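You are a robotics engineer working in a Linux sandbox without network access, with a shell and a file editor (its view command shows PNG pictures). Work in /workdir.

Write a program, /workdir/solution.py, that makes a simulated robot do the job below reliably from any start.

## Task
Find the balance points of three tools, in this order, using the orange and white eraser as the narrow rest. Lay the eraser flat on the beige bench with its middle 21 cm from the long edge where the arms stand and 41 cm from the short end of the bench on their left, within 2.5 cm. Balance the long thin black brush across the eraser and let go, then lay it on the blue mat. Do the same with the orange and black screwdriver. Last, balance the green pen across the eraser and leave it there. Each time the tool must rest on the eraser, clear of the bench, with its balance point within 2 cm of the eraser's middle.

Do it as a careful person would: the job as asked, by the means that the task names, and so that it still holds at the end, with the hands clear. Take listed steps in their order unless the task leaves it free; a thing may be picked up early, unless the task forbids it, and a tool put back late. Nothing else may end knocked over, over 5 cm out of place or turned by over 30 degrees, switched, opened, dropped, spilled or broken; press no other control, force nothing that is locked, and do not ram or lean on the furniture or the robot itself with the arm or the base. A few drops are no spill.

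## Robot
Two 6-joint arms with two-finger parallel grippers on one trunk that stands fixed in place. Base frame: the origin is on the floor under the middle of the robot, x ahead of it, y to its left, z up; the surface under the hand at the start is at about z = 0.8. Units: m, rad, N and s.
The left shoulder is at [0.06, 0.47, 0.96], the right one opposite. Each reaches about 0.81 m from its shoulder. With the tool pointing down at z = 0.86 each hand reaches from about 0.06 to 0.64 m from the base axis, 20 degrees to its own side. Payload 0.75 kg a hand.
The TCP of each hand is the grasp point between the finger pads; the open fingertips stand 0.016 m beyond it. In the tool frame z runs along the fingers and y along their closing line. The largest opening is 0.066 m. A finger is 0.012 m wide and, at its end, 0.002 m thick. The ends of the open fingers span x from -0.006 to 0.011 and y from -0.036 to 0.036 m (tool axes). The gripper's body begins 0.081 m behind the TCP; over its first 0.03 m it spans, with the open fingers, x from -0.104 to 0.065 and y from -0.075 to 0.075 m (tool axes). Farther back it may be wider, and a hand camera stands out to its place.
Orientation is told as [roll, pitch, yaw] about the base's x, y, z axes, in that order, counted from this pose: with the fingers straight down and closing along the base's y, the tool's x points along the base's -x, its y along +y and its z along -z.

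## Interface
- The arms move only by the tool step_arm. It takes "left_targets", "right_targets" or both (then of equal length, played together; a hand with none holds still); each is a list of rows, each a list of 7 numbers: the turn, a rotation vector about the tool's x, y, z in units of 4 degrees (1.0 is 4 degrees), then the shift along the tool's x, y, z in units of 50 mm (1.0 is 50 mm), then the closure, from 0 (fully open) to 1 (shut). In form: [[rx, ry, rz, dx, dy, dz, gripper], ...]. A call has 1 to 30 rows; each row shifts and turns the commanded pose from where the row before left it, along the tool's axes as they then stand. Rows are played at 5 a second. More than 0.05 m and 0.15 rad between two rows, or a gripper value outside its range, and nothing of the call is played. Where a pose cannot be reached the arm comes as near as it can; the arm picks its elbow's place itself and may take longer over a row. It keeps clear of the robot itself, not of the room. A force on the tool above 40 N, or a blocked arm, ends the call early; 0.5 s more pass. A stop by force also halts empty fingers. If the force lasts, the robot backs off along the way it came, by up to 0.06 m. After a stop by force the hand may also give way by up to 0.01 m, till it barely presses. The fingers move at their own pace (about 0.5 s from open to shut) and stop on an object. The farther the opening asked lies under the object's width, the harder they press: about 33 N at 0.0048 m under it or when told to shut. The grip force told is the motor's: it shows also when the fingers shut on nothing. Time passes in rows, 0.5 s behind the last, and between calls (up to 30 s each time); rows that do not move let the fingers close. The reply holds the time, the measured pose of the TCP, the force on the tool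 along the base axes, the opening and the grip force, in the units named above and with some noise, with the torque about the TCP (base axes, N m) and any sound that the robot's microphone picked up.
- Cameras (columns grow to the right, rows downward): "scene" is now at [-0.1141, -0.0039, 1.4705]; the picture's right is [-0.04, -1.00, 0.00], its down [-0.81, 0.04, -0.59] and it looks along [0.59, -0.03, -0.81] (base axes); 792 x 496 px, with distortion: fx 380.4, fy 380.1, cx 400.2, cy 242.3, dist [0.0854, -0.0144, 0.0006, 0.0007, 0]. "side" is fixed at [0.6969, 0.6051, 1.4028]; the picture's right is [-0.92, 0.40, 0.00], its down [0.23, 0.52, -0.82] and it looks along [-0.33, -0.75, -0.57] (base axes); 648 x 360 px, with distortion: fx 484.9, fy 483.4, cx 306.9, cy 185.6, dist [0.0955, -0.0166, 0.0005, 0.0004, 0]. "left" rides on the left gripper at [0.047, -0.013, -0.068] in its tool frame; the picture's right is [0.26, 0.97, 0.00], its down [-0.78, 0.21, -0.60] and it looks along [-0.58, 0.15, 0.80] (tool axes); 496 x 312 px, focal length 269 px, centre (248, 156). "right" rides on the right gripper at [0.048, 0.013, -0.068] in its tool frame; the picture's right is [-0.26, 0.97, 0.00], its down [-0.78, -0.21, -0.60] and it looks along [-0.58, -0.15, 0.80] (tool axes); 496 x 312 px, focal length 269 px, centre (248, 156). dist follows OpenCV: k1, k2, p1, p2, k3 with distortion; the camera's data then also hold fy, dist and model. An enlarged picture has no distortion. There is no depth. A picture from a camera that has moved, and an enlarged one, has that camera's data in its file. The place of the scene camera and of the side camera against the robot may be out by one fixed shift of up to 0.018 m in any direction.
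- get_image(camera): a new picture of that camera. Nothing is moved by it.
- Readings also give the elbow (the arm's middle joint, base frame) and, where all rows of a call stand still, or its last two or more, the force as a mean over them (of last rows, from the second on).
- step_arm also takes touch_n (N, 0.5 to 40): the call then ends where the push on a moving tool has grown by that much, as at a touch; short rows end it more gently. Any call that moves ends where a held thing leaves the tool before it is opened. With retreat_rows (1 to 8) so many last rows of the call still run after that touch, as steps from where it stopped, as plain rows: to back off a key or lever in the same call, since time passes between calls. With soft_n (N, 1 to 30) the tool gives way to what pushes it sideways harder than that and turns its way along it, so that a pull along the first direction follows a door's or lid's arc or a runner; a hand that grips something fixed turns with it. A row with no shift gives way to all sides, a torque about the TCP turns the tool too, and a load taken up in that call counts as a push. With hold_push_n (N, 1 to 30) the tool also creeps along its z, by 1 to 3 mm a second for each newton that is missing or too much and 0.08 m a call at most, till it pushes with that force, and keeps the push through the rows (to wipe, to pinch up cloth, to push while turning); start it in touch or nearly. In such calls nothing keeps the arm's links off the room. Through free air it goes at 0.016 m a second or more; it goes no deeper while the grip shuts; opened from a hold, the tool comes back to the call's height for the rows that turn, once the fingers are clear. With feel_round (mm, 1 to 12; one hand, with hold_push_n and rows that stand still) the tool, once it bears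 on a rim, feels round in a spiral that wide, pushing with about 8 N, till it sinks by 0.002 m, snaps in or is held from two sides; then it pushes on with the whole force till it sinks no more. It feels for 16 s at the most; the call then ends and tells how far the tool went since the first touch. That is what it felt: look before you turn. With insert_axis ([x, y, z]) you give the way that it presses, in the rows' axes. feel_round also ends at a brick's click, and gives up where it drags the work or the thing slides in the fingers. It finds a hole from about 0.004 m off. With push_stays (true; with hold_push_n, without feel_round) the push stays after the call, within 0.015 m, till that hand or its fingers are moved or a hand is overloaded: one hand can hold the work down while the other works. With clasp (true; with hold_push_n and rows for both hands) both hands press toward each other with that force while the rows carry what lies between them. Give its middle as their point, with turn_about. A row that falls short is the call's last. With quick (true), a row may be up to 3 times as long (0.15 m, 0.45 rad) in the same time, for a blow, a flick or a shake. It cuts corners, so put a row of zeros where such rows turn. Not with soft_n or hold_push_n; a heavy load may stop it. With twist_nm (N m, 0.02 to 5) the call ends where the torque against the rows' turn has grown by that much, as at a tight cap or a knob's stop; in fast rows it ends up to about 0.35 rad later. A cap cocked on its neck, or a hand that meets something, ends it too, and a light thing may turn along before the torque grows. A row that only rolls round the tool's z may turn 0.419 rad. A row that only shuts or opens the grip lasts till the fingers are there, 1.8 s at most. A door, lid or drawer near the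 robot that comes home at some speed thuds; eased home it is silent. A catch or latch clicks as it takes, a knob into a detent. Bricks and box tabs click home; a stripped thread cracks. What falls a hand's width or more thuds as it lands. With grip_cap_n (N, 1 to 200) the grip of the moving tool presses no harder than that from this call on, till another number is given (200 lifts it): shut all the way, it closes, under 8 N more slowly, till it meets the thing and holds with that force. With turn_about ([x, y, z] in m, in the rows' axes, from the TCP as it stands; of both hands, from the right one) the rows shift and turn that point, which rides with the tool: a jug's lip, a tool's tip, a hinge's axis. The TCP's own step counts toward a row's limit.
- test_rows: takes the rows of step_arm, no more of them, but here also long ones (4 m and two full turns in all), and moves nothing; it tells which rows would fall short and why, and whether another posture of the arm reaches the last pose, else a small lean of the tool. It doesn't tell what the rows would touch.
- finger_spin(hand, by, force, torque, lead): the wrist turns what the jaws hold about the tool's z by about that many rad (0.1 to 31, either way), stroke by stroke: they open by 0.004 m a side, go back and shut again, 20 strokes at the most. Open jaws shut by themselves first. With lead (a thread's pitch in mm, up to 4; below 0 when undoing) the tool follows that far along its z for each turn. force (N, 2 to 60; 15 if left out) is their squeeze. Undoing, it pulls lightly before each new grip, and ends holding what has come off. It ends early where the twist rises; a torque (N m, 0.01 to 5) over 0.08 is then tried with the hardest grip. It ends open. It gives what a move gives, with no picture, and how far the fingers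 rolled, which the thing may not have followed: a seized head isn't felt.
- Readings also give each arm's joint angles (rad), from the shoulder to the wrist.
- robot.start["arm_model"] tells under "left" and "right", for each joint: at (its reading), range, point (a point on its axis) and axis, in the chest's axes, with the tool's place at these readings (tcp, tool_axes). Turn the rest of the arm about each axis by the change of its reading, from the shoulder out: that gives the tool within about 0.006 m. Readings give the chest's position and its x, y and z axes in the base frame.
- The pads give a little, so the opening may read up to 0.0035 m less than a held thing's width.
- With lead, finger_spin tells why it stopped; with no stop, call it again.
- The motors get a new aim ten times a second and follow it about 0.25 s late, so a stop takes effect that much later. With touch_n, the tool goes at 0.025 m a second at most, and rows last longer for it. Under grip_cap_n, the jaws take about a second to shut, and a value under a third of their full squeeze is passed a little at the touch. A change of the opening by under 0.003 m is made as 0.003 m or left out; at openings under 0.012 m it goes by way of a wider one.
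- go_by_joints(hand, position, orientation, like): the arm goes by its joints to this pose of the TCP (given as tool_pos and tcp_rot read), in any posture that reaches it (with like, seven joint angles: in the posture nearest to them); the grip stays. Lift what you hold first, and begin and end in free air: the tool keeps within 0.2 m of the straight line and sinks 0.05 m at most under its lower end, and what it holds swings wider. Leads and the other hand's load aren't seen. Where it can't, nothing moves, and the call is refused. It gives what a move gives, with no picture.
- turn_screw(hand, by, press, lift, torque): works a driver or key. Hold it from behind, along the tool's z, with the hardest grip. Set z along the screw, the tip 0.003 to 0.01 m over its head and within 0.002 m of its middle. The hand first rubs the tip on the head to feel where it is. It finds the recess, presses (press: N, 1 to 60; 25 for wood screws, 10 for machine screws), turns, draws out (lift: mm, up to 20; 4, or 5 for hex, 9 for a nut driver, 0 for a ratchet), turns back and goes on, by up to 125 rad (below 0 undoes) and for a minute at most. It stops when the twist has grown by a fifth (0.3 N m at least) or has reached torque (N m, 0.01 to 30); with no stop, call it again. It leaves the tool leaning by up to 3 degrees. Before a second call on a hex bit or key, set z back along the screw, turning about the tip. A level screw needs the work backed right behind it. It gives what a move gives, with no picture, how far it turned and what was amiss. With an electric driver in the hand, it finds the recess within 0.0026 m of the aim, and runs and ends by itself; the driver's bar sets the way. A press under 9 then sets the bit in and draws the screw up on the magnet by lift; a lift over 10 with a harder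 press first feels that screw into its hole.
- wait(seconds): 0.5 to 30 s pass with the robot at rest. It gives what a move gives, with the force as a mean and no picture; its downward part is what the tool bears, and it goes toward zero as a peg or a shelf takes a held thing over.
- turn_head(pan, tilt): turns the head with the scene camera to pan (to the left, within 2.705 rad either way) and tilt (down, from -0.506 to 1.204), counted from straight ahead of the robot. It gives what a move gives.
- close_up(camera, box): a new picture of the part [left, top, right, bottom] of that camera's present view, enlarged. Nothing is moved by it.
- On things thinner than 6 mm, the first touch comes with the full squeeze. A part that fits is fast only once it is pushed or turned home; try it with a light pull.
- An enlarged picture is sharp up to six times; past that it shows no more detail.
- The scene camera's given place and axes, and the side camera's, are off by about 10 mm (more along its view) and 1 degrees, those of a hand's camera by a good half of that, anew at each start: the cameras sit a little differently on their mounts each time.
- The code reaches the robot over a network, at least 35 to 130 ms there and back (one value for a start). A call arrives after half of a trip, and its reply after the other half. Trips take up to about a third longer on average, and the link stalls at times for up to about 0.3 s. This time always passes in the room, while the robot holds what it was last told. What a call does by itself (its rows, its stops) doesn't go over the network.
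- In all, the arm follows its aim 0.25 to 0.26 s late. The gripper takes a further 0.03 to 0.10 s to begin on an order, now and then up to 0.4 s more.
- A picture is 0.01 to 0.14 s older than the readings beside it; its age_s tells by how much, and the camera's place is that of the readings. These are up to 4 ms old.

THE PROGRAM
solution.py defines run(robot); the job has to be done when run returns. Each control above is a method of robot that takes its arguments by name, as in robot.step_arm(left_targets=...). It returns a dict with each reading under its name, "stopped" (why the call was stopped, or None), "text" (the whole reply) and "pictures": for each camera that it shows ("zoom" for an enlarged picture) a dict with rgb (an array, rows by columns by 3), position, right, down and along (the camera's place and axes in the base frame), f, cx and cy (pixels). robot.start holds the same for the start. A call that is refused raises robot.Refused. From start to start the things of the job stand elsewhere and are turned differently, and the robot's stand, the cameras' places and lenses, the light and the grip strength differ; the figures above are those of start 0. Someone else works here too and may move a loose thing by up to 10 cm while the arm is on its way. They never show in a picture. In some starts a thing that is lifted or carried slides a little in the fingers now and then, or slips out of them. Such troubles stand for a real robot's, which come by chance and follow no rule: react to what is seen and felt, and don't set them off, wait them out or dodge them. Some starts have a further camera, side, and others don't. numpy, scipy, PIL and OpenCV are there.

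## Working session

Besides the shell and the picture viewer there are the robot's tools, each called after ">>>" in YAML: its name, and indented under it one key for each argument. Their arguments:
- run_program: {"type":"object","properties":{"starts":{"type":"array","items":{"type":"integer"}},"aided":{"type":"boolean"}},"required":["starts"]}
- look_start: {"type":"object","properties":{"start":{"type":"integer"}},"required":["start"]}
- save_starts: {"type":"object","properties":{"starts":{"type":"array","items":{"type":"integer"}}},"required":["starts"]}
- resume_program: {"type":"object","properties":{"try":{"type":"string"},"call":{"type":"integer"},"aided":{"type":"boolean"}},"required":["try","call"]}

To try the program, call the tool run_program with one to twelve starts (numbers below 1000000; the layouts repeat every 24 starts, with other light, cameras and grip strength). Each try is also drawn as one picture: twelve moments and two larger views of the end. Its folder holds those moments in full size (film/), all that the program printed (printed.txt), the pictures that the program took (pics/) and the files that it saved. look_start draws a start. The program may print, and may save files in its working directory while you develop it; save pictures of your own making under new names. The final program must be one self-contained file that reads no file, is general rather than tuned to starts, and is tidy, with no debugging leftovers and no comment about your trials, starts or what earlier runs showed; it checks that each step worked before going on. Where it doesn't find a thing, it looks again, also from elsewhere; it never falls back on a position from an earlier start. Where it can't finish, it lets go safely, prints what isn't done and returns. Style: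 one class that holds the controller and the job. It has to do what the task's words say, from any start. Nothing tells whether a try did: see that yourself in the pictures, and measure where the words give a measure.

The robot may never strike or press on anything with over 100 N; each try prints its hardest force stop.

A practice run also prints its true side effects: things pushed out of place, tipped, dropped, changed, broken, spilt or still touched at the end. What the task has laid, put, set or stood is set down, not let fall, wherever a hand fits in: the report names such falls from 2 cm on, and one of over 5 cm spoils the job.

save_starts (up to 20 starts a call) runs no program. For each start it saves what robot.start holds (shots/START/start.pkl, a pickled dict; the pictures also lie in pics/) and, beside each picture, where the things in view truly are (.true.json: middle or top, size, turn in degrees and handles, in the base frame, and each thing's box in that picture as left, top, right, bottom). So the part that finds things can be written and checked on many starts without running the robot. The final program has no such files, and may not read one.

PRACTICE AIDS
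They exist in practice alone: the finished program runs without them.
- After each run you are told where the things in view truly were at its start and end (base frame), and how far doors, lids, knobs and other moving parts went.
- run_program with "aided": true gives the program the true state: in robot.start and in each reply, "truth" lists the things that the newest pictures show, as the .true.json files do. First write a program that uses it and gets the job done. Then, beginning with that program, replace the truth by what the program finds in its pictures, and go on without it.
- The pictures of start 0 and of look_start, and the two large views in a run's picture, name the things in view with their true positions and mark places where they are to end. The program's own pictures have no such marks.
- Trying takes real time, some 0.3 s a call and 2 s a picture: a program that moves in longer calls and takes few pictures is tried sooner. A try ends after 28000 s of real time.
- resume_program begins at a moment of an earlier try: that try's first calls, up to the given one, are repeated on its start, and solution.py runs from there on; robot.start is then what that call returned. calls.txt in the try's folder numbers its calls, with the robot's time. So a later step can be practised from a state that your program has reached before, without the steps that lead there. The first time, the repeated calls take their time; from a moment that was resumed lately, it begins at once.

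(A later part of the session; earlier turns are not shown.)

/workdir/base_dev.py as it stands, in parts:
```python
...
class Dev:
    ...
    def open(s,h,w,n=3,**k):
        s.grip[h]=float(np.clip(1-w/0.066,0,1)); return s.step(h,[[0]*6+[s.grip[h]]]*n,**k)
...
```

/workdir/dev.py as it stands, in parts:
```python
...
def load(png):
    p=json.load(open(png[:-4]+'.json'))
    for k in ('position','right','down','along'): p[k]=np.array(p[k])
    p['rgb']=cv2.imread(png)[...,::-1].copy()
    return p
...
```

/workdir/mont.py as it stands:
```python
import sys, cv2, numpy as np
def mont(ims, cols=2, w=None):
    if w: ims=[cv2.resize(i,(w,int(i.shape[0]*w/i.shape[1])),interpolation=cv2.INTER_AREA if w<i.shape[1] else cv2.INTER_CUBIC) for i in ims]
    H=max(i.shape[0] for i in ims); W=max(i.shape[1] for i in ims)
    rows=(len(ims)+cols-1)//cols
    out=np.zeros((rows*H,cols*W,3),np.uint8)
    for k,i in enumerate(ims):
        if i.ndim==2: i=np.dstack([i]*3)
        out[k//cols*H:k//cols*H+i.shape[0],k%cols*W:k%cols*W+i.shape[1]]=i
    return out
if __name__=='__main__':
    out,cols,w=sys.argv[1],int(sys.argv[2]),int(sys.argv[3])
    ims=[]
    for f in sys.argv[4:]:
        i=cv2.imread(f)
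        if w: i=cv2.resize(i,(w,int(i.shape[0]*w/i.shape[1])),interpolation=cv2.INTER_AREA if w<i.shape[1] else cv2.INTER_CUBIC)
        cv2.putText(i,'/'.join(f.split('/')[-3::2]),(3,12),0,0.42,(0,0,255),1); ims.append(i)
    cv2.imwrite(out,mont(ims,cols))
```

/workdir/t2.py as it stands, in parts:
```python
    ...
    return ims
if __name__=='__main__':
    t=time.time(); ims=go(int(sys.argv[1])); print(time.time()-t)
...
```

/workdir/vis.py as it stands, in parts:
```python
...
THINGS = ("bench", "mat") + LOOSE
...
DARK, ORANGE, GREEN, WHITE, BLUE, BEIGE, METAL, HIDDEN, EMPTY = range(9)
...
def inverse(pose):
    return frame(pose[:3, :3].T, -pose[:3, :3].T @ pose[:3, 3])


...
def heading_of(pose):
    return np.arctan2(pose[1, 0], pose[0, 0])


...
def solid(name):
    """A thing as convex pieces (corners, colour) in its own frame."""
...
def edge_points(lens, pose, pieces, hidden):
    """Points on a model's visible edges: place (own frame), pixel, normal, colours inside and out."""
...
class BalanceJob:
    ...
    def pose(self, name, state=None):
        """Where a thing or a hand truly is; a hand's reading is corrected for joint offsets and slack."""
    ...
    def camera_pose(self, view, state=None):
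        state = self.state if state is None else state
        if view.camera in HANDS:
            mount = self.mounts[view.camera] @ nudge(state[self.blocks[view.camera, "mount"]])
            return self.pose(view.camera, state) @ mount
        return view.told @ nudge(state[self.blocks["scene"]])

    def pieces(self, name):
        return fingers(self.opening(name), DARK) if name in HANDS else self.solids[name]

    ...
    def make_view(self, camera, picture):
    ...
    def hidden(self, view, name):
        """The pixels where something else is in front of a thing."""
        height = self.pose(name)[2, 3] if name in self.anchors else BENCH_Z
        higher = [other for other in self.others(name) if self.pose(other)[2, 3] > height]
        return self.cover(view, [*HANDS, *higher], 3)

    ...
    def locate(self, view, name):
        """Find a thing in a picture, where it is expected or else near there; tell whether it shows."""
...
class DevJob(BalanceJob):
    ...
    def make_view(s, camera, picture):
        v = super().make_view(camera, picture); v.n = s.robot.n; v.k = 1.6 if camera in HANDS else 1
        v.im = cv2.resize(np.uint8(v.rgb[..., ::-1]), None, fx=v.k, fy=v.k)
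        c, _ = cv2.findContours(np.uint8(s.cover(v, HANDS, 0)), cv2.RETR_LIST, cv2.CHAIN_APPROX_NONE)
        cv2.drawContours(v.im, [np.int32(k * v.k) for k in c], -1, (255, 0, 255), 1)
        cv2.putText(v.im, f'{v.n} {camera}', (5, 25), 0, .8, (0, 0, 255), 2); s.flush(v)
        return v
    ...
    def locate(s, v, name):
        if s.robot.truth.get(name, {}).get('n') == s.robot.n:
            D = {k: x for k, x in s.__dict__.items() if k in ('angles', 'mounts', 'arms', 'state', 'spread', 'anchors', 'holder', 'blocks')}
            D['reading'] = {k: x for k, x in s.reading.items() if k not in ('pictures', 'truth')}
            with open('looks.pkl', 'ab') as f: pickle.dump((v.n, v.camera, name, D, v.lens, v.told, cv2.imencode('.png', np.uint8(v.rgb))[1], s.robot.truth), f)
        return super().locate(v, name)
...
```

View /workdir/m.png

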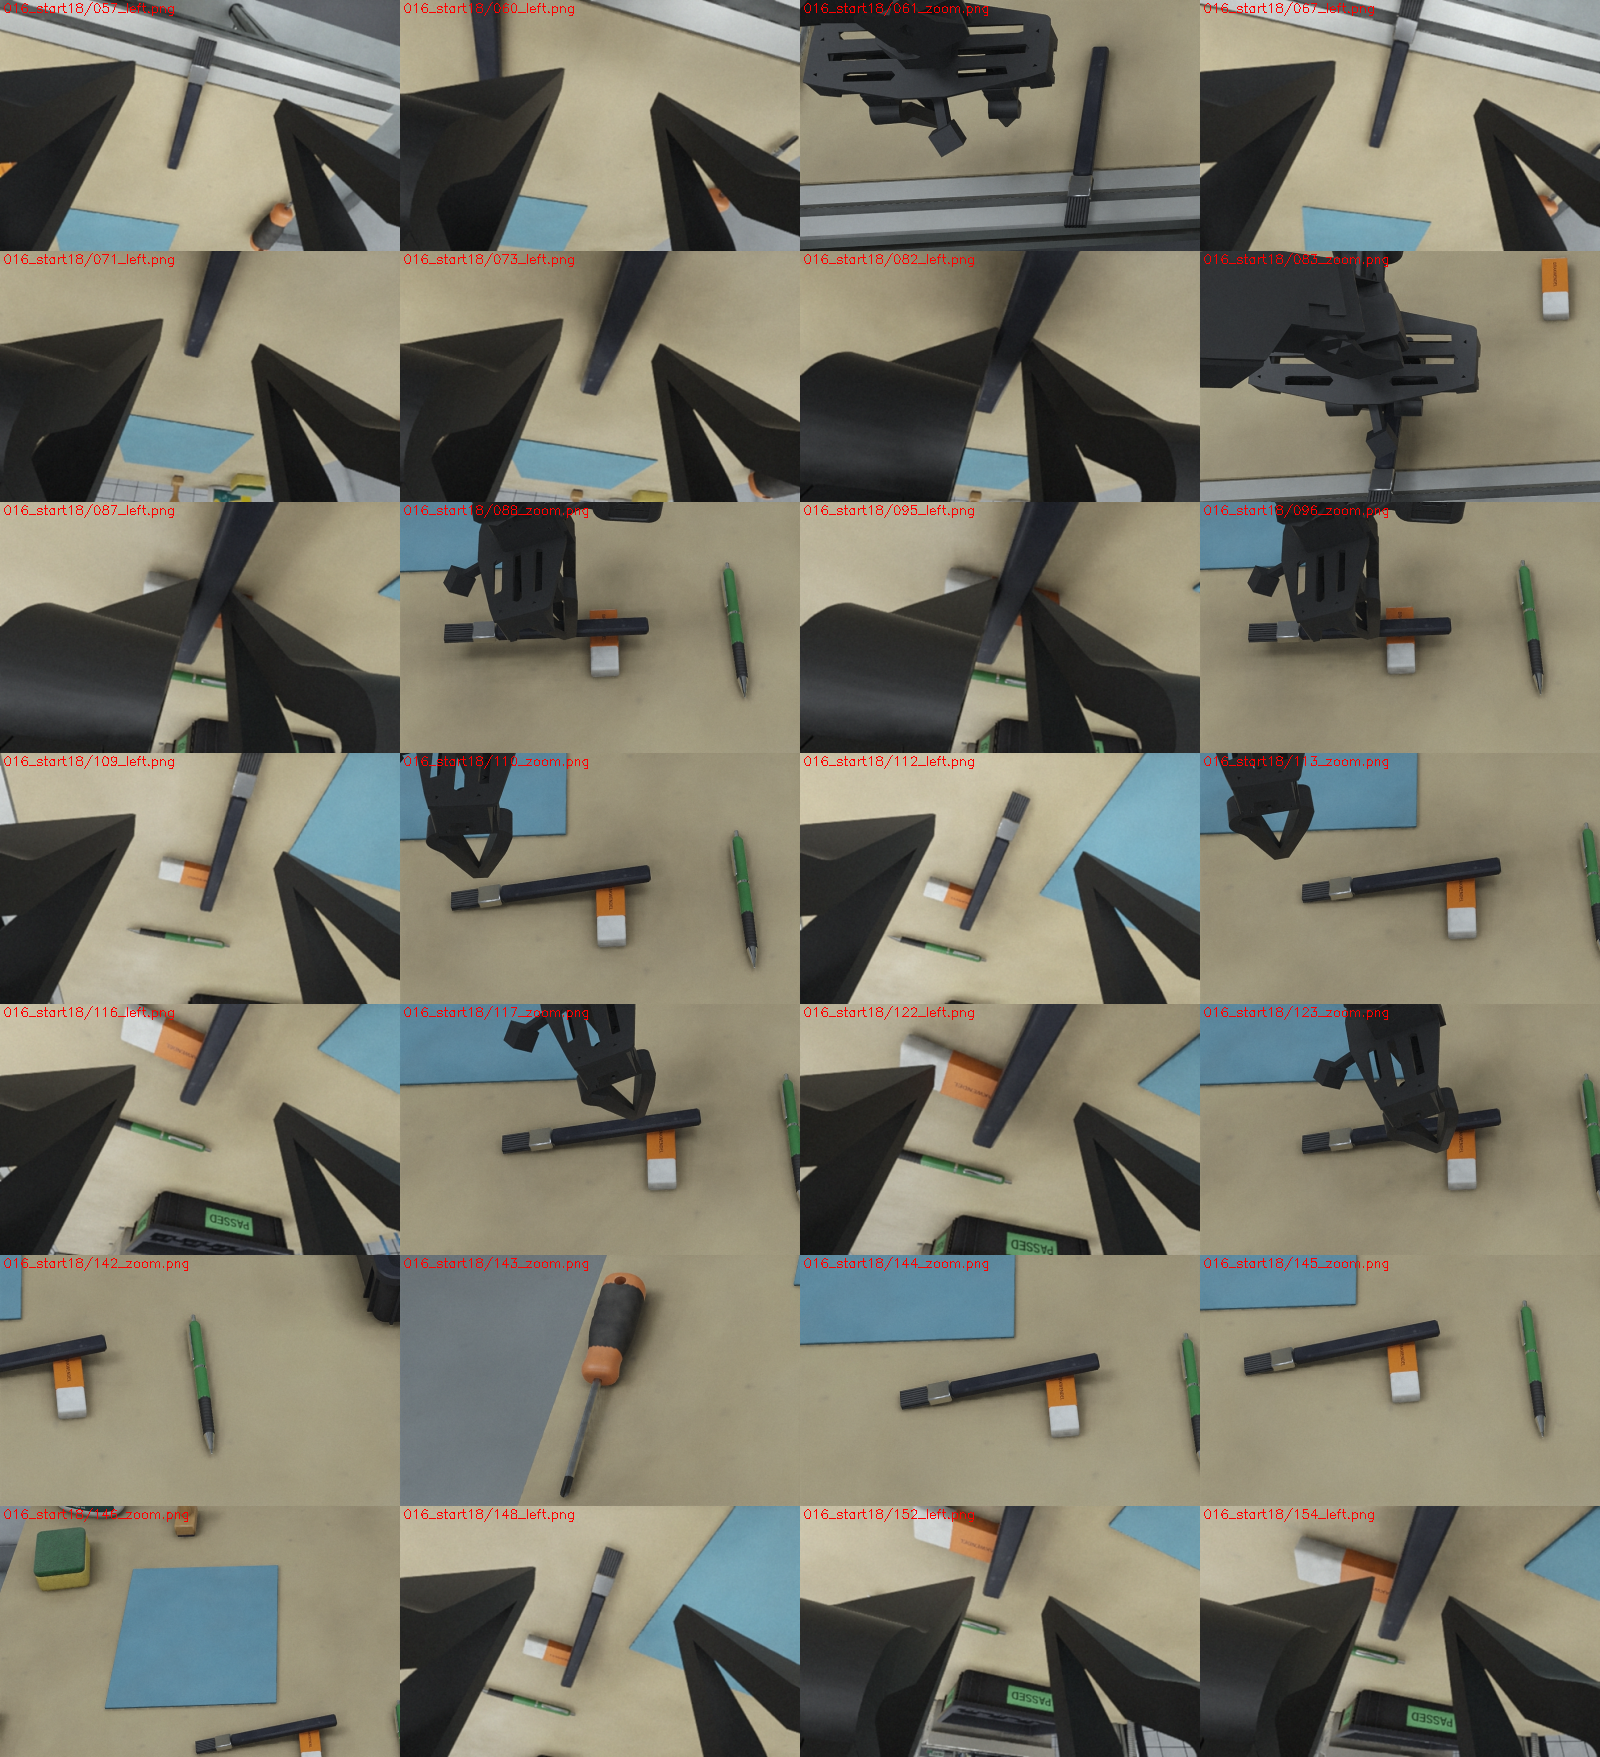

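```bash
cd /workdir && cat src/z_dev.py && cat lg.sh && cat t8.py && echo 'MAX_STEPS = 7' > x_tmp.py && ./build.sh dev x_tmp.py
```

```text
# ---- development wrapper
import os, time, pickle, traceback
np.set_printoptions(precision=1, suppress=True, linewidth=220)
UU = np.r_[[1000] * 3, [57.3] * 3]
class Spy:
    def __init__(s, r):
        s._r = r; s.start = r.start; s.Refused = r.Refused; s.truth = {}; s.n = 0; s.upd(r.start)
    def upd(s, r):
        for t in r.get('truth', []) or []:
            if 'centre' in t: s.truth[t['name'].split()[-1]] = dict(t, n=s.n)
            elif t['name'] == 'test bench': s.truth['bench'] = dict(centre=[0.255, t['top'][1] + .86, .8], yaw=0, tilt=0, n=s.n)
        return r
    def __getattr__(s, k):
        def f(**a):
            s.n += 1
            return s.upd(getattr(s._r, k)(**a))
        return f
class DevJob(BalanceJob):
    NOTES = False
    def __init__(s, r):
        s.f = open('dev.txt', 'w', buffering=1); s.im = None; os.makedirs('ov', exist_ok=True); super().__init__(Spy(r))
    def dev(s, t): print(f"[{s.robot.n:3d} {s.reading['time']:5.0f}] {t}", file=s.f)
    def make_view(s, camera, picture):
        v = super().make_view(camera, picture); v.n = s.robot.n; v.k = 1.6 if camera in HANDS else 1
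        v.im = cv2.resize(np.uint8(v.rgb[..., ::-1]), None, fx=v.k, fy=v.k)
        c, _ = cv2.findContours(np.uint8(s.cover(v, HANDS, 0)), cv2.RETR_LIST, cv2.CHAIN_APPROX_NONE)
        cv2.drawContours(v.im, [np.int32(k * v.k) for k in c], -1, (255, 0, 255), 1)
        cv2.putText(v.im, f'{v.n} {camera}', (5, 25), 0, .8, (0, 0, 255), 2); s.flush(v)
        return v
    def flush(s, v): cv2.imwrite(f'ov_{v.n:03d}_{v.camera}.jpg', v.im)
    def dev_fit(s, v, name, hidden, pose, edges, matched, surprise):
        s.dev(f"      fit {v.camera} {name} {matched}/{edges.sought} m{surprise:.0f}")
        ok = matched >= max(25, .5 * edges.sought) and surprise <= 45
        for p in edge_points(v.lens, pose, s.pieces(name), hidden)[1]:
            cv2.circle(v.im, tuple(int(x) for x in ((p + .5) * v.k - .5) * 16), 14, (255, 255, 0) if ok else (0, 0, 255), -1, cv2.LINE_AA, 4)
        s.flush(v)
    def dev_dump(s, v, name, hidden): pass
    def locate(s, v, name):
        if s.robot.truth.get(name, {}).get('n') == s.robot.n:
            D = {k: x for k, x in s.__dict__.items() if k in ('angles', 'mounts', 'arms', 'state', 'spread', 'anchors', 'holder', 'blocks')}
            D['reading'] = {k: x for k, x in s.reading.items() if k not in ('pictures', 'truth')}
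            with open('looks.pkl', 'ab') as f: pickle.dump((v.n, v.camera, name, D, v.lens, v.told, cv2.imencode('.png', np.uint8(v.rgb))[1], s.robot.truth), f)
        return super().locate(v, name)
    def where(s, n):
        p = s.pose(n); t = s.robot.truth.get(n)
        o = f"{n} {p[:3, 3] * 1000} h{np.degrees(heading_of(p)):.1f} p{np.degrees(np.arcsin(p[2, 0])):.1f}" + (' EDGE' if on_edge(n, p) else '')
        if t: o += f" ERR {(p[:3, 3] - t['centre']) * 1000} h{np.degrees(wrap(heading_of(p) - np.radians(t.get('yaw', 0)))):.1f} tilt {t.get('tilt')} {t.get('foot_top_z')}" + ('' if t['n'] == s.robot.n else ' (old)')
        if s.holder.get(n): q = inverse(s.pose(s.holder[n])) @ p; o += f" inhand {q[:3, 3] * 1000} {q[1:3, 0] * 57.3}"
        return o
    def look(s, camera, *names):
        r = super().look(camera, *names)
        for n in names: s.dev(f"  look {camera} {'' if n in r else 'MISSED '}{s.where(n)}")
        return r
    def dev_note(s, tag, hand, name):
        if s.NOTES and s.robot.truth: s.make_view(hand, s.robot.get_image(camera=hand)['pictures'][hand])
        T = s.robot.truth
        s.dev(f" {tag} {hand} w{s.opening(hand) * 1000:.1f} g{s.reading[hand + '_grip_force']} tips {s.underside(hand) * 1000:.1f} F{s.reading[hand + '_force']} {s.where(name)}" + (f" TRUE {T[name]['centre']} {T[name].get('yaw')} eraser {T['eraser']['centre']} {T['eraser'].get('yaw')}" if s.NOTES and T else ''))
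    def move(s, hand, goal, pace=0.03):
        d = (goal[:3, 3] - s.pose(hand)[:3, 3]) * 1000
        super().move(hand, goal, pace); p = s.pose(hand)
        s.dev(f"    move {hand} by {d} err {(p[:3, 3] - goal[:3, 3]) * 1000} {difference(inverse(goal) @ p)[3:] * 57.3} tips {s.underside(hand) * 1000:.1f} F{s.reading[hand + '_force']} lag {(s.angles[hand] - s.aims[hand]) * 1000} w{s.opening(hand) * 1000:.1f}")
    def take_reading(s, r):
        super().take_reading(r)
        x = [l for l in r['text'].split('\n') if not l.startswith(('left', 'right', 'time', 'chest', 'head', 'truth', 'stops so'))]
        if r['stopped'] or x: s.dev(f"!! {r['stopped']} {str(x)[:300]}")
    def plan(s, name, goals, grasps):
        t = time.process_time(); p = super().plan(name, goals, grasps)
        if p: g = p.grasp.pose; s.dev(f"plan {name}->{goals.support} cost {p.cost:.1f} {p.grasp.hand} at {g[:3, 3] * 1000} way {-np.sign(g[0, 0])} tilt {np.degrees(np.arccos(-g[2, 2])):.0f} open {p.room.opening * 1000:.0f} clear {p.room.clearance * 1000:.0f} goal {p.goal[:3, 3] * 1000} h{np.degrees(heading_of(p.goal)):.0f} q {backward(s.arms[p.grasp.hand], np.array([s.pose(name) @ g, p.goal @ g]))[:, 2:].round(2).tolist()} ({time.process_time() - t:.1f}s)")
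        else: s.dev(f"plan {name}->{goals.support} none")
        return p
    def survey(s):
        s.dev('SURVEY'); super().survey(); s.dev('  ' + s.where('bench'))
    def balance(s, name):
        super().balance(name); T = s.robot.truth
        e = apply(inverse(s.pose(name)), s.pose('eraser')[:3, 3]) * 1000
        o = f"BAL {name} {name in s.balanced} under {s.underside(name) * 1000:.1f} pitch {np.degrees(np.arcsin(s.pose(name)[2, 0])):.1f} eraser at {e[:2]}"
        if T: o += f" true {(apply(inverse(lying(T[name]['centre'], np.radians(T[name].get('yaw', 0)))), T['eraser']['centre']) * 1000)[:2]} tilt {T[name].get('tilt')} {T[name]['foot_top_z']}"
        s.dev(o); print(o)
def run(robot):
    J = DevJob(robot)
    try: J.run()
    finally:
        for h in HANDS: J.dev(f"{h} joints {J.state[J.blocks[h, 'joints']] * 57.3} mount {J.state[J.blocks[h, 'mount']] * UU}")
        J.dev(f"cpu {time.process_time():.0f}")
#!/bin/bash
# lg.sh run from to [exclude-regex]
awk -v a=$2 -v b=$3 '{n=substr($0,2,4)+0} n>=a && n<=b' runs/$1/dev.txt | grep -v "${4:-      fit\|locate\|search}" | sed 's/  */ /g; s/ lag \[[^]]*\]//' | cut -c1-${W:-230}
# replay recorded looks; optionally disturb the in-hand belief
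import sys, glob, vis
from vis import *
slide=float(sys.argv[1]); rng=np.random.default_rng(0); R={}
class J(BalanceJob):
    def __init__(s): s.solids={n:solid(n) for n in THINGS}; s.log=[]
    def dev(s,t): s.log.append(t.strip())
    def dev_fit(s,*a): pass
j=J()
for f in sys.argv[2:]:
    fh=open(f+'/looks.pkl','rb')
    while True:
        try: n,cam,name,D,lens,told,png,T=pickle.load(fh)
        except EOFError: break
        held=D['holder'][name]
        if name=='mat' or (slide and not held): continue
        j.__dict__.update(D); j.log=[]
        v=j.make_view(cam,dict(rgb=cv2.imdecode(png,1),f=lens.f,cx=lens.centre[0]+.5,cy=lens.centre[1]+.5,right=told[:3,0],down=told[:3,1],along=told[:3,2],position=told[:3,3]))
        rel=lambda: inverse(j.camera_pose(v))@j.pose(name)
        p0=rel(); sg=rng.choice([-1,1])
        if slide: j.anchors[name]=j.anchors[name]@frame(None,(sg*slide/1000,0,0))
        ok=j.locate(v,name); d=difference(inverse(p0)@rel())*UU
        R.setdefault((name,'scene' if cam=='scene' else 'hand',bool(held)),[]).append((ok,abs(d[0])))
        if not slide and (np.abs(d[:3]).max()>(3 if held else 12) or np.abs(d[4:]).max()>5): print(f[-11:],n,cam,name,held,d,j.log[-1][7:])
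for k,v in sorted(R.items()):
    v=np.array(v); o=v[:,0]>0; print(k,len(v),'found',o.sum(),'| dx<3:',(v[o,1]<3).sum(),'dx>6:',(v[o,1]>6).sum())
1468 solution.py
```

>>> run_program:
  starts: [18]
  aided: true

```text
start 18: the program ran to its end; ended at 331 s after 281 calls; force stops 0; side effects: none; picture: runs/017_start18/film.png
truly, at the start (base frame, m): eraser middle [0.276, -0.03, 0.806], turned -180.0 degrees; test bench top [0.61, -0.45, 0.8], turned -180.0 degrees; flux brush middle [0.295, 0.202, 0.804], turned -180.0 degrees; rework mat top [0.64, 0.138, 0.802], turned -1.0 degrees; cross screwdriver middle [0.408, 0.374, 0.815], turned -180.0 degrees; pen middle [0.431, -0.103, 0.805], turned -180.0 degrees
truly, at the end (base frame, m): eraser middle [0.42, 0.005, 0.806], turned -180.0 degrees; test bench top [0.61, -0.45, 0.8], turned -180.0 degrees; flux brush middle [0.602, 0.108, 0.807], turned 150.0 degrees; rework mat top [0.641, 0.138, 0.802], turned -1.0 degrees; cross screwdriver middle [0.628, 0.187, 0.818], turned 165.0 degrees; pen middle [0.418, 0.004, 0.817], turned -89.0 degrees; near tester power switch middle [0.566, -0.773, 0.936], turned to 90.0 degrees (shut 0.0, open 90.0)
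truly, parts that move: near tester power switch turns from 0 (shut) to 90 (open) degrees: 90 at the start, 90 to 90 on the way, 90 at the end; spray bottle trigger turns from 0 (shut) to 20 (open) degrees: -0 at the start, -0 to -0 on the way, -0 at the end
The brush balances -1 mm from its middle toward its tip.
BAL brush True under 12.5 pitch -0.3 eraser at [-2.1  0.1] true [-2. -0.] tilt 0 [0.812, 0.821]
The screwdriver balances -17 mm from its middle toward its tip.
BAL screwdriver True under 7.8 pitch 0.1 eraser at [-16.4   0.5] true [-17.  -1.] tilt 4 [0.806, 0.849]
The pen balances +0 mm from its middle toward its tip.
BAL pen True under 12.5 pitch -0.1 eraser at [-0.3  0.7] true [-1.  2.] tilt 0 [0.812, 0.822]
Done: the brush and the screwdriver lie on the mat, and the pen is balanced.
```

```bash
cd /workdir && W=200 ./lg.sh 017_start18 46 100 "move"; cat x_res.py; cat runs/016_start18/pics/061_zoom.json; echo; cat runs/016_start18/pics/067_left.json
```

```text
[ 49 54] set left w21.1 g18.8 tips 3.1 F[-6.7, 8.8, 2.5] eraser [416.4 2.9 808.1] h-179.7 p-0.0 ERR [-2.6 -1.1 2.1] h0.3 tilt 0 [0.8, 0.812] inhand [-11.3 0.1 14.5] [ 0. -10.4]
[ 50 55] loosed left w27.2 g0.3 tips 3.2 F[-4.3, 5.8, 1.2] eraser [416.4 2.9 806.1] h-179.7 p0.0 ERR [-2.6 -1.1 0.1] h0.3 tilt 0 [0.8, 0.812]
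[ 51 56] opened left w50.0 g0.1 tips 3.1 F[-11.6, 19.3, 2.6] eraser [416.4 2.9 806.1] h-179.7 p0.0 ERR [-2.6 -1.1 0.1] h0.3 tilt 0 [0.8, 0.812]
[ 57 63] fit left eraser 71/79 m1
[ 57 63] search eraser 0.92 [0. 0. 0. 0. 0. 0.]
[ 57 63] fit left eraser 71/79 m1
[ 57 63] fit left eraser 70/80 m1
[ 57 63] fit left eraser 35/49 m3
[ 57 63] locate eraser [(127, 0.9, 0.82, False), (119, 0.88, 0.78, False)]
[ 57 63] fit left mat 33/33 m3
[ 57 63] fit left brush 57/57 m0
[ 57 63] look left eraser [418.8 3.1 806. ] h-179.8 p0.1 ERR [-0.2 -0.9 -0. ] h0.2 tilt 0 [0.8, 0.812]
[ 58 63] fit scene eraser 49/49 m1
[ 58 63] locate eraser [(60, 1.0, 1.0, False), None]
[ 58 63] fit scene pen 188/192 m0
[ 58 63] look scene eraser [418.9 3.3 806. ] h179.9 p0.1 ERR [-0.1 -0.7 -0. ] h-0.1 tilt 0 [0.8, 0.812]
[ 58 63] plan brush->eraser cost 2.5 left at [25. 0. 12.7] way -1.0 tilt 10 open 42 clear 95 goal [419. 4.3 816.6] h90 q [[2.01, 0.25, 0.63, -1.19], [0.9, -0.13, 1.11, 0.78]] (0.0s)
[ 60 66] fit left brush 131/139 m0
[ 60 66] locate brush [(224, 0.94, 0.97, False), None]
[ 60 66] fit left bench 53/53 m0
[ 60 66] fit left mat 20/21 m0
[ 60 66] fit left screwdriver 83/102 m0
[ 60 66] look left brush [294.2 201.7 804.4] h-179.9 p0.0 ERR [-0.8 -0.3 0.4] h0.1 tilt 0 [0.8, 0.809]
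[ 63 70] fit left brush 146/146 m0
[ 63 70] locate brush [(223, 1.0, 1.0, False), None]
[ 63 70] fit left bench 28/28 m0
[ 63 70] fit left mat 23/25 m3
[ 63 70] fit left screwdriver 15/18 m1
[ 63 70] look left brush [294. 201.8 804.4] h-179.9 p0.0 ERR [-1. -0.2 0.4] h0.1 tilt 0 [0.8, 0.809]
[ 65 72] fit left brush 130/156 m0
[ 65 72] search brush 0.59 [0. 0. 0. 0. 0. 0.]
[ 65 72] fit left brush 130/156 m0
[ 65 72] locate brush [(189, 0.83, 0.88, False), None]
[ 65 72] fit left bench 37/41 m0
[ 65 72] fit left mat 13/14 m2
[ 65 72] look left brush [294.2 201.9 804.4] h-179.9 p0.0 ERR [-0.8 -0.1 0.4] h0.1 tilt 0 [0.8, 0.809]
[ 70 77] pre-grip left w41.8 g0.1 tips 1.1 F[-5.2, 7.5, 4.4] brush [294.2 201.9 804.4] h-179.9 p0.0 ERR [-0.8 -0.1 0.4] h0.1 tilt 0 [0.8, 0.809]
[ 71 80] gripped left w13.3 g19.2 tips 1.1 F[-1.2, -0.4, 4.9] brush [294.3 202.1 804.4] h179.7 p0.2 ERR [-0.7 0.1 -0.6] h-0.3 tilt 0 [0.8, 0.809] inhand [-22.7 0. 18. ] [ 0. -9.8]
[ 73 81] fit left brush 78/92 m0
[ 73 81] search brush 0.36 [-16. 1.9 0.2 0. 0. 0. ]
[ 73 81] fit left brush 70/100 m13
[ 73 81] locate brush [(139, 0.85, 0.91, False), None]
[ 73 81] fit left bench 41/46 m0
[ 73 81] look left brush [292.8 201.8 818.7] h179.3 p-0.0 ERR [-0.2 -0.2 -0.3] h0.3 tilt 0 [0.814, 0.824] inhand [-23.5 0. 18.1] [ 0.4 -9.2]
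[ 74 81] fit scene brush 27/27 m1
[ 74 81] locate brush [(86, 1.0, 1.0, False), None]
[ 74 81] fit scene bench 57/68 m0
[ 74 81] look scene brush [292.3 202.5 818.9] h179.6 p0.5 ERR [-0.7 0.5 -0.1] h0.6 tilt 0 [0.814, 0.824] inhand [-23.3 -0.1 17.7] [ 0.2 -9.6]
[ 77 88] fit left brush 92/92 m1
[ 77 88] locate brush [(161, 1.0, 1.0, False), None]
[ 77 88] fit left eraser 12/14 m1
[ 77 88] search eraser 0.12 [-56. 9.8 0. -0. -0. -8. ]
[ 77 88] locate eraser [None, None]
[ 77 88] fit left pen 33/36 m1
[ 77 88] look left brush [420. 6.3 827.1] h90.0 p-0.0 ERR [-0. -0.7 0.1] h-0.0 tilt 0 [0.822, 0.832] inhand [-22.9 0.1 18. ] [ 0.2 -9.1]
[ 77 88] look left MISSED eraser [419.1 3.7 806. ] h179.8 p0.1 ERR [ 0.1 -0.3 -0. ] h-0.2 tilt 0 [0.8, 0.812]
[ 78 88] fit scene brush 168/176 m1
[ 78 88] locate brush [(215, 0.95, 0.94, False), None]
[ 78 88] fit scene eraser 109/123 m0
[ 78 88] locate eraser [(266, 0.89, 0.95, False), None]
[ 78 88] fit scene pen 186/189 m0
[ 78 88] look scene brush [419.8 6.8 827.7] h90.1 p0.3 ERR [-0.2 -0.2 0.7] h0.1 tilt 0 [0.822, 0.832] inhand [-22.8 0. 17.8] [ 0.2 -9.2]
[ 78 88] look scene eraser [419.2 4.2 805.9] h179.8 p0.1 ERR [ 0.2 0.2 -0.1] h-0.2 tilt 0 [0.8, 0.812]
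[ 80 89] fit left brush 87/92 m0
[ 80 89] locate brush [(152, 0.95, 0.97, False), None]
[ 80 89] search eraser 0.12 [-54. 5.9 0.1 -0. -0. -8. ]
[ 80 89] locate eraser [None, None]
[ 80 89] fit left pen 38/39 m0
[ 80 89] look left brush [419.4 5.3 821.7] h89.9 p-0.2 ERR [0.4 0.3 0.7] h-0.1 tilt 1 [0.816, 0.826] inhand [-22.9 0.1 18. ] [ 0.2 -9.1]
[ 80 89] look left MISSED eraser [419.2 4.2 805.9] h179.8 p0.1 ERR [ 0.2 0.2 -0.1] h-0.2 tilt 0 [0.8, 0.812]
[ 81 89] fit scene brush 164/176 m4
[ 81 89] search brush 0.52 [-0. 2. -0. 0. 0. 0.]
[ 81 89] fit scene brush 164/176 m4
[ 81 89] locate brush [(209, 0.93, 0.92, False), None]
[ 81 89] fit scene eraser 106/114 m0
[ 81 89] locate eraser [(266, 0.93, 0.97, False), None]
[ 81 89] fit scene pen 185/189 m0
[ 81 89] look scene brush [419. 5.5 821.4] h90.0 p0.0 ERR [0. 0.5 1.4] h0.0 tilt 1 [0.815, 0.825] inhand [-22.8 0.1 18.3] [ 0.2 -9.3]
[ 81 89] look scene eraser [419.5 4.4 805.9] h179.9 p0.2 ERR [ 0.5 0.4 -0.1] h-0.1 tilt 0 [0.8, 0.812]
[ 84 92] over left w13.3 g19.2 tips 16.2 F[-5.7, 6.3, -0.6] brush [419. 5.6 818.8] h89.8 p0.2 ERR [ 0. 0.6 -0.2] h-0.2 tilt 1 [0.814, 0.823] inhand [-22.8 0.1 18.3] [ 0.2 -9.3]
[ 87 95] set left w13.3 g19.0 tips 13.9 F[5.6, -6.7, 1.0] brush [419.3 6.1 816.5] h89.8 p0.2 ERR [0.3 0.1 0.5] h0.8 tilt 0 [0.812, 0.821] inhand [-22.8 0.1 18.3] [ 0.2 -9.3]
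[ 88 97] loosed left w19.0 g0.0 tips 13.7 F[1.7, -1.9, 2.1] brush [419.3 6.1 814.4] h89.8 p0.0 ERR [ 0.3 0.1 -1.6] h0.8 tilt 0 [0.812, 0.821]
[ 89 98] opened left w42.2 g0.0 tips 13.7 F[1.8, -1.8, 0.3] brush [419.3 6.1 814.4] h89.8 p0.0 ERR [ 0.3 0.1 -1.6] h0.8 tilt 0 [0.812, 0.821]
[ 95 107] fit left brush 136/138 m0
[ 95 107] locate brush [(232, 0.99, 0.99, False), None]
[ 95 107] fit left eraser 46/51 m0
[ 95 107] search eraser 0.61 [ 2. 0. -0. 0. 0. 0.]
[ 95 107] fit left eraser 46/51 m0
[ 95 107] locate eraser [(97, 0.9, 0.9, False), None]
[ 95 107] fit left mat 24/24 m0
[ 95 107] fit left pen 71/85 m0
[ 95 107] look left brush [419.7 5.5 816.8] h89.7 p-1.5 ERR [ 0.7 -0.5 0.8] h0.7 tilt 0 [0.812, 0.821]
[ 95 107] look left eraser [418.9 4. 805.9] h179.6 p0.2 ERR [-0.1 -0. -0.1] h-0.4 tilt 0 [0.8, 0.812]
[ 96 107] fit scene brush 246/300 m4
[ 96 107] search brush 0.78 [0. 0. 0. 0. 0. 0.]
[ 96 107] fit scene brush 246/300 m4
[ 96 107] locate brush [(384, 0.82, 0.86, False), None]
[ 96 107] fit scene eraser 101/102 m5
[ 96 107] locate eraser [(218, 0.99, 1.0, False), None]
[ 96 107] fit scene mat 31/31 m5
[ 96 107] fit scene pen 185/188 m2
[ 96 107] look scene brush [419.7 7.3 817.3] h89.6 p-0.3 ERR [0.7 1.3 1.3] h0.6 tilt 0 [0.812, 0.821]
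[ 96 107] look scene eraser [419.4 5.1 806.1] h-180.0 p0.2 ERR [0.4 1.1 0.1] h0.0 tilt 0 [0.8, 0.812]
[ 96 107] BAL brush True under 12.5 pitch -0.3 eraser at [-2.1 0.1] true [-2. -0.] tilt 0 [0.812, 0.821]
[ 96 107] plan brush->mat cost 3.3 left at [27.9 0. 13.4] way -1.0 tilt 25 open 42 clear 10 goal [599.3 110.4 807.3] h150 q [[1.16, -0.45, 0.84, 1.07], [0.96, 0.05, 0.73, -0.1]] (0.1s)
[ 98 110] fit left brush 137/139 m0
[ 98 110] locate brush [(238, 0.99, 0.99, False), None]
[ 98 110] fit left mat 24/24 m1
[ 98 110] fit left eraser 43/50 m1
[ 98 110] fit left pen 70/86 m1
[ 98 110] look left brush [419.8 7.3 817.4] h89.7 p-0.4 ERR [0.8 1.3 1.4] h0.7 tilt 0 [0.812, 0.821]
DevJob.NOTES=True
_init=DevJob.__init__
def _i(s,r):
    st=dict(r.start); st['pictures']=dict(st.get('pictures',{}))
    for c in ('scene','left','right'):
        if c not in st['pictures']: st['pictures'][c]=r.get_image(camera=c)['pictures'][c]
    if 'arm_model' not in st: st['arm_model']=ARM_MODEL
    class RR:
        start=st; Refused=r.Refused
        def __getattr__(s,k): return getattr(r,k)
    _init(s,RR()); s.balanced=set(DONE)
DevJob.__init__=_i
ARM_MODEL = {'left': {'at': [0.94911, 0.51749, 0.0, 0.92206, 0.00052, 1.71758, 0.94719], 'range': [[-3.05433, 3.05433], [-1.81514, 1.22173], [0.0, 0.0], [0.03491, 3.10669], [-3.05433, 3.05433], [-1.8326, 2.19911], [-3.05433, 3.05433]], 'point': [[0.06, 0.47, -0.0481], [0.06, 0.47, 0.0], [0.06, 0.47, 0.0], [0.1766, 0.3073, 0.2313], [0.2921, 0.1461, 0.2574], [0.3498, 0.0655, 0.2705], [0.3488, 0.0668, 0.1658]], 'axis': [[0.0, 0.0, -1.0], [0.8129, 0.5825, 0.0], [0.0, 0.0, 0.0], [0.8129, 0.5825, 0.0], [-0.5774, 0.8059, -0.1309], [0.8129, 0.5824, -0.0005], [0.0095, -0.0123, 0.9999]], 'slides': [False, False, False, False, False, False, False], 'tcp': [0.348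, 0.068, 0.0708], 'tool_axes': [[-1.0, 0.0011, 0.0087], [0.0012, 0.9999, 0.0123], [-0.0087, 0.0123, -0.9999]]}, 'right': {'at': [0.87633, 0.1419, 0.0, 1.32244, 0.00192, 1.68878, 0.87528], 'range': [[-3.05433, 3.05433], [-1.81514, 1.22173], [0.0, 0.0], [0.03491, 3.10669], [-3.05433, 3.05433], [-1.8326, 2.19911], [-3.05433, 3.05433]], 'point': [[0.06, -0.47, -0.048], [0.06, -0.47, 0.0], [0.06, -0.47, 0.0], [0.1249, -0.3921, 0.2886], [0.2522, -0.2393, 0.3098], [0.3158, -0.1629, 0.3204], [0.3149, -0.1637, 0.2157]], 'axis': [[0.0, 0.0, 1.0], [-0.7684, 0.64, 0.0], [0.0, 0.0, 0.0], [-0.7684, 0.64, 0.0], [0.6364, 0.764, 0.1062], [-0.7685, 0.6399, 0.0019], [-0.0089, -0.0076, -0.9999]], 'slides': [False, False, False, False, False, False, False], 'tcp': [0.3141, -0.1644, 0.1207], 'tool_axes': [[-1.0, -0.0003, 0.0081], [-0.0004, 1.0, -0.0076], [-0.0081, -0.0076, -0.9999]]}}
{"position": [-0.111, -0.0047, 1.4741], "right": [-0.0494, -0.9988, 0.0], "down": [-0.7825, 0.0387, -0.6215], "along": [0.6207, -0.0307, -0.7834], "f": 1862.2, "cx": 988.5, "cy": -34.6, "age_s": 0.077}
{"position": [0.1975, 0.1216, 0.9828], "right": [-0.1771, 0.9841, 0.0133], "down": [0.7846, 0.133, 0.6056], "along": [0.5943, 0.1178, -0.7956], "f": 269.1, "cx": 248.0, "cy": 156.0, "age_s": 0.095}
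```

```bash
cd /workdir && ls runs/017_start18/ov_0[4-9]*; python mont.py m.png 3 520 $(ls runs/017_start18/ov_0[4-9]*.jpg | sed -n 3,14p)
```

```text
runs/017_start18/ov_057_left.jpg
runs/017_start18/ov_058_scene.jpg
runs/017_start18/ov_060_left.jpg
runs/017_start18/ov_063_left.jpg
runs/017_start18/ov_065_left.jpg
runs/017_start18/ov_073_left.jpg
runs/017_start18/ov_074_scene.jpg
runs/017_start18/ov_077_left.jpg
runs/017_start18/ov_078_scene.jpg
runs/017_start18/ov_080_left.jpg
runs/017_start18/ov_081_scene.jpg
runs/017_start18/ov_095_left.jpg
runs/017_start18/ov_096_scene.jpg
runs/017_start18/ov_098_left.jpg
```

View /workdir/m.png

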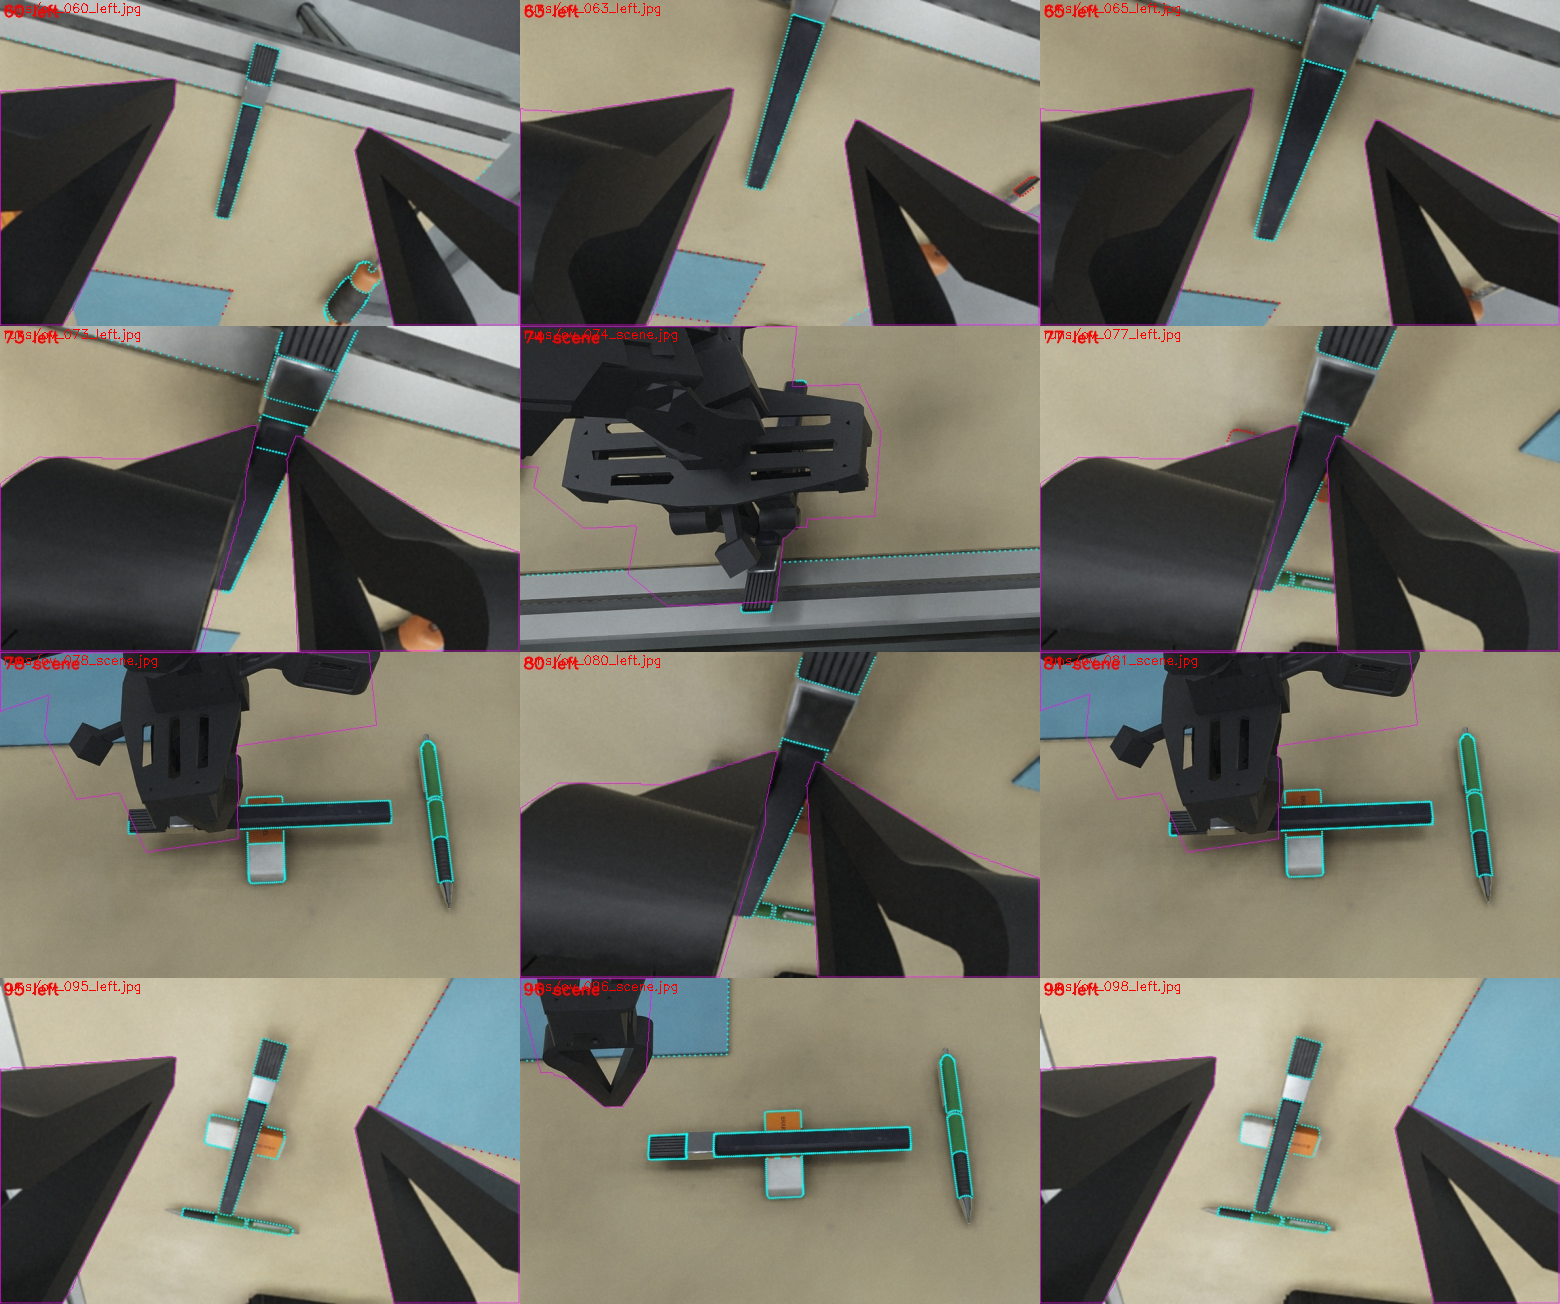

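```bash
cd /workdir && grep -n "DEV" src/[a-g]_*.py | cut -c1-220; cat > t9.py <<'EOF'
import sys, json, vis
from vis import *
class J(BalanceJob):
    def __init__(s): s.solids={n:solid(n) for n in THINGS}; s.log=[]
    def dev(s,t): print(t)
    def dev_fit(s,v,name,hidden,pose,edges,matched,surprise):
        print(f"      fit {v.camera} {name} {matched}/{edges.sought} m{surprise:.0f}")
j=J()
def state(run,N):
    fh=open(run+'/looks.pkl','rb')
    while True:
        n,cam,name,D,lens,told,png,T=pickle.load(fh)
        if n==N: return D
def pic(f):
    p=json.load(open(f+'.json')); p['rgb']=cv2.imread(f+'.png')[...,::-1]; return p
def show(v,name):
    im=np.uint8(v.rgb[...,::-1]).copy()
    for p in edge_points(v.lens,inverse(j.camera_pose(v))@j.pose(name),j.pieces(name),j.hidden(v,name))[1]: cv2.circle(im,tuple(int(x) for x in p*16),14,(255,255,0),-1,cv2.LINE_AA,4)
    return im
if __name__=='__main__':
    j.__dict__.update(state('runs/017_start18',63)); ims=[]
    for f,cam in(('060_left','left'),('061_zoom','scene')):
        v=j.make_view(cam,pic('runs/016_start18/pics/'+f))
        print(f,j.locate(v,'brush'),j.pose('brush')[:3,3]*1000,np.degrees(heading_of(j.pose('brush'))))
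        ims+=[show(v,'brush'),np.uint8(255*v.shares[DARK])]
    from mont import mont
    cv2.imwrite('m.png',mont(ims,2))
EOF
python t9.py
```

```text
src/c_est.py:137:        self.dev_fit(view, name, hidden, pose, edges, matched, surprise)  #DEV
src/d_see.py:106:            self.dev(f"   search {name} {score:.2f} {difference(inverse(self.pose(name)) @ seed) * UU}")  #DEV
src/d_see.py:113:        self.dev(f"   locate {name} {[f and (round(f.merit), round(float(f.share), 2), round(float(f.whole), 2), bool(on_edge(name, f.pose))) for f in (fit, moved)]}")  #DEV
src/d_see.py:161:            self.dev(f"   find {name} {score:.2f} {pose[:2, 3].round(3)}")  #DEV
src/g_job.py:36:        self.dev_note("pre-grip", hand, name)  #DEV
src/g_job.py:43:        self.dev_note("gripped", hand, name)  #DEV
src/g_job.py:66:            self.dev_note("on top", hand, name)  #DEV
src/g_job.py:68:            self.dev_note("rolled", hand, name)  #DEV
src/g_job.py:127:            self.dev_note("over", hand, name)  #DEV
src/g_job.py:135:        self.dev_note("set", hand, name)  #DEV
src/g_job.py:144:        self.dev_note("loosed", hand, name)  #DEV
src/g_job.py:146:        self.dev_note("opened", hand, name)  #DEV
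   search brush 0.20 [-46.   36.1   0.   -0.   -0.   -8. ]
   locate brush [None, None]
060_left False [294.2 201.7 804.4] -179.92589977119448
      fit scene brush 17/132 m44
   search brush 0.66 [-29.9  74.   -0.    0.1   0.1 176. ]
      fit scene brush 186/244 m0
      fit scene brush 66/255 m9
   locate brush [None, (158, 0.76, 0.63, False)]
061_zoom True [325.4 127.4 804.4] -2.858986689281824
```

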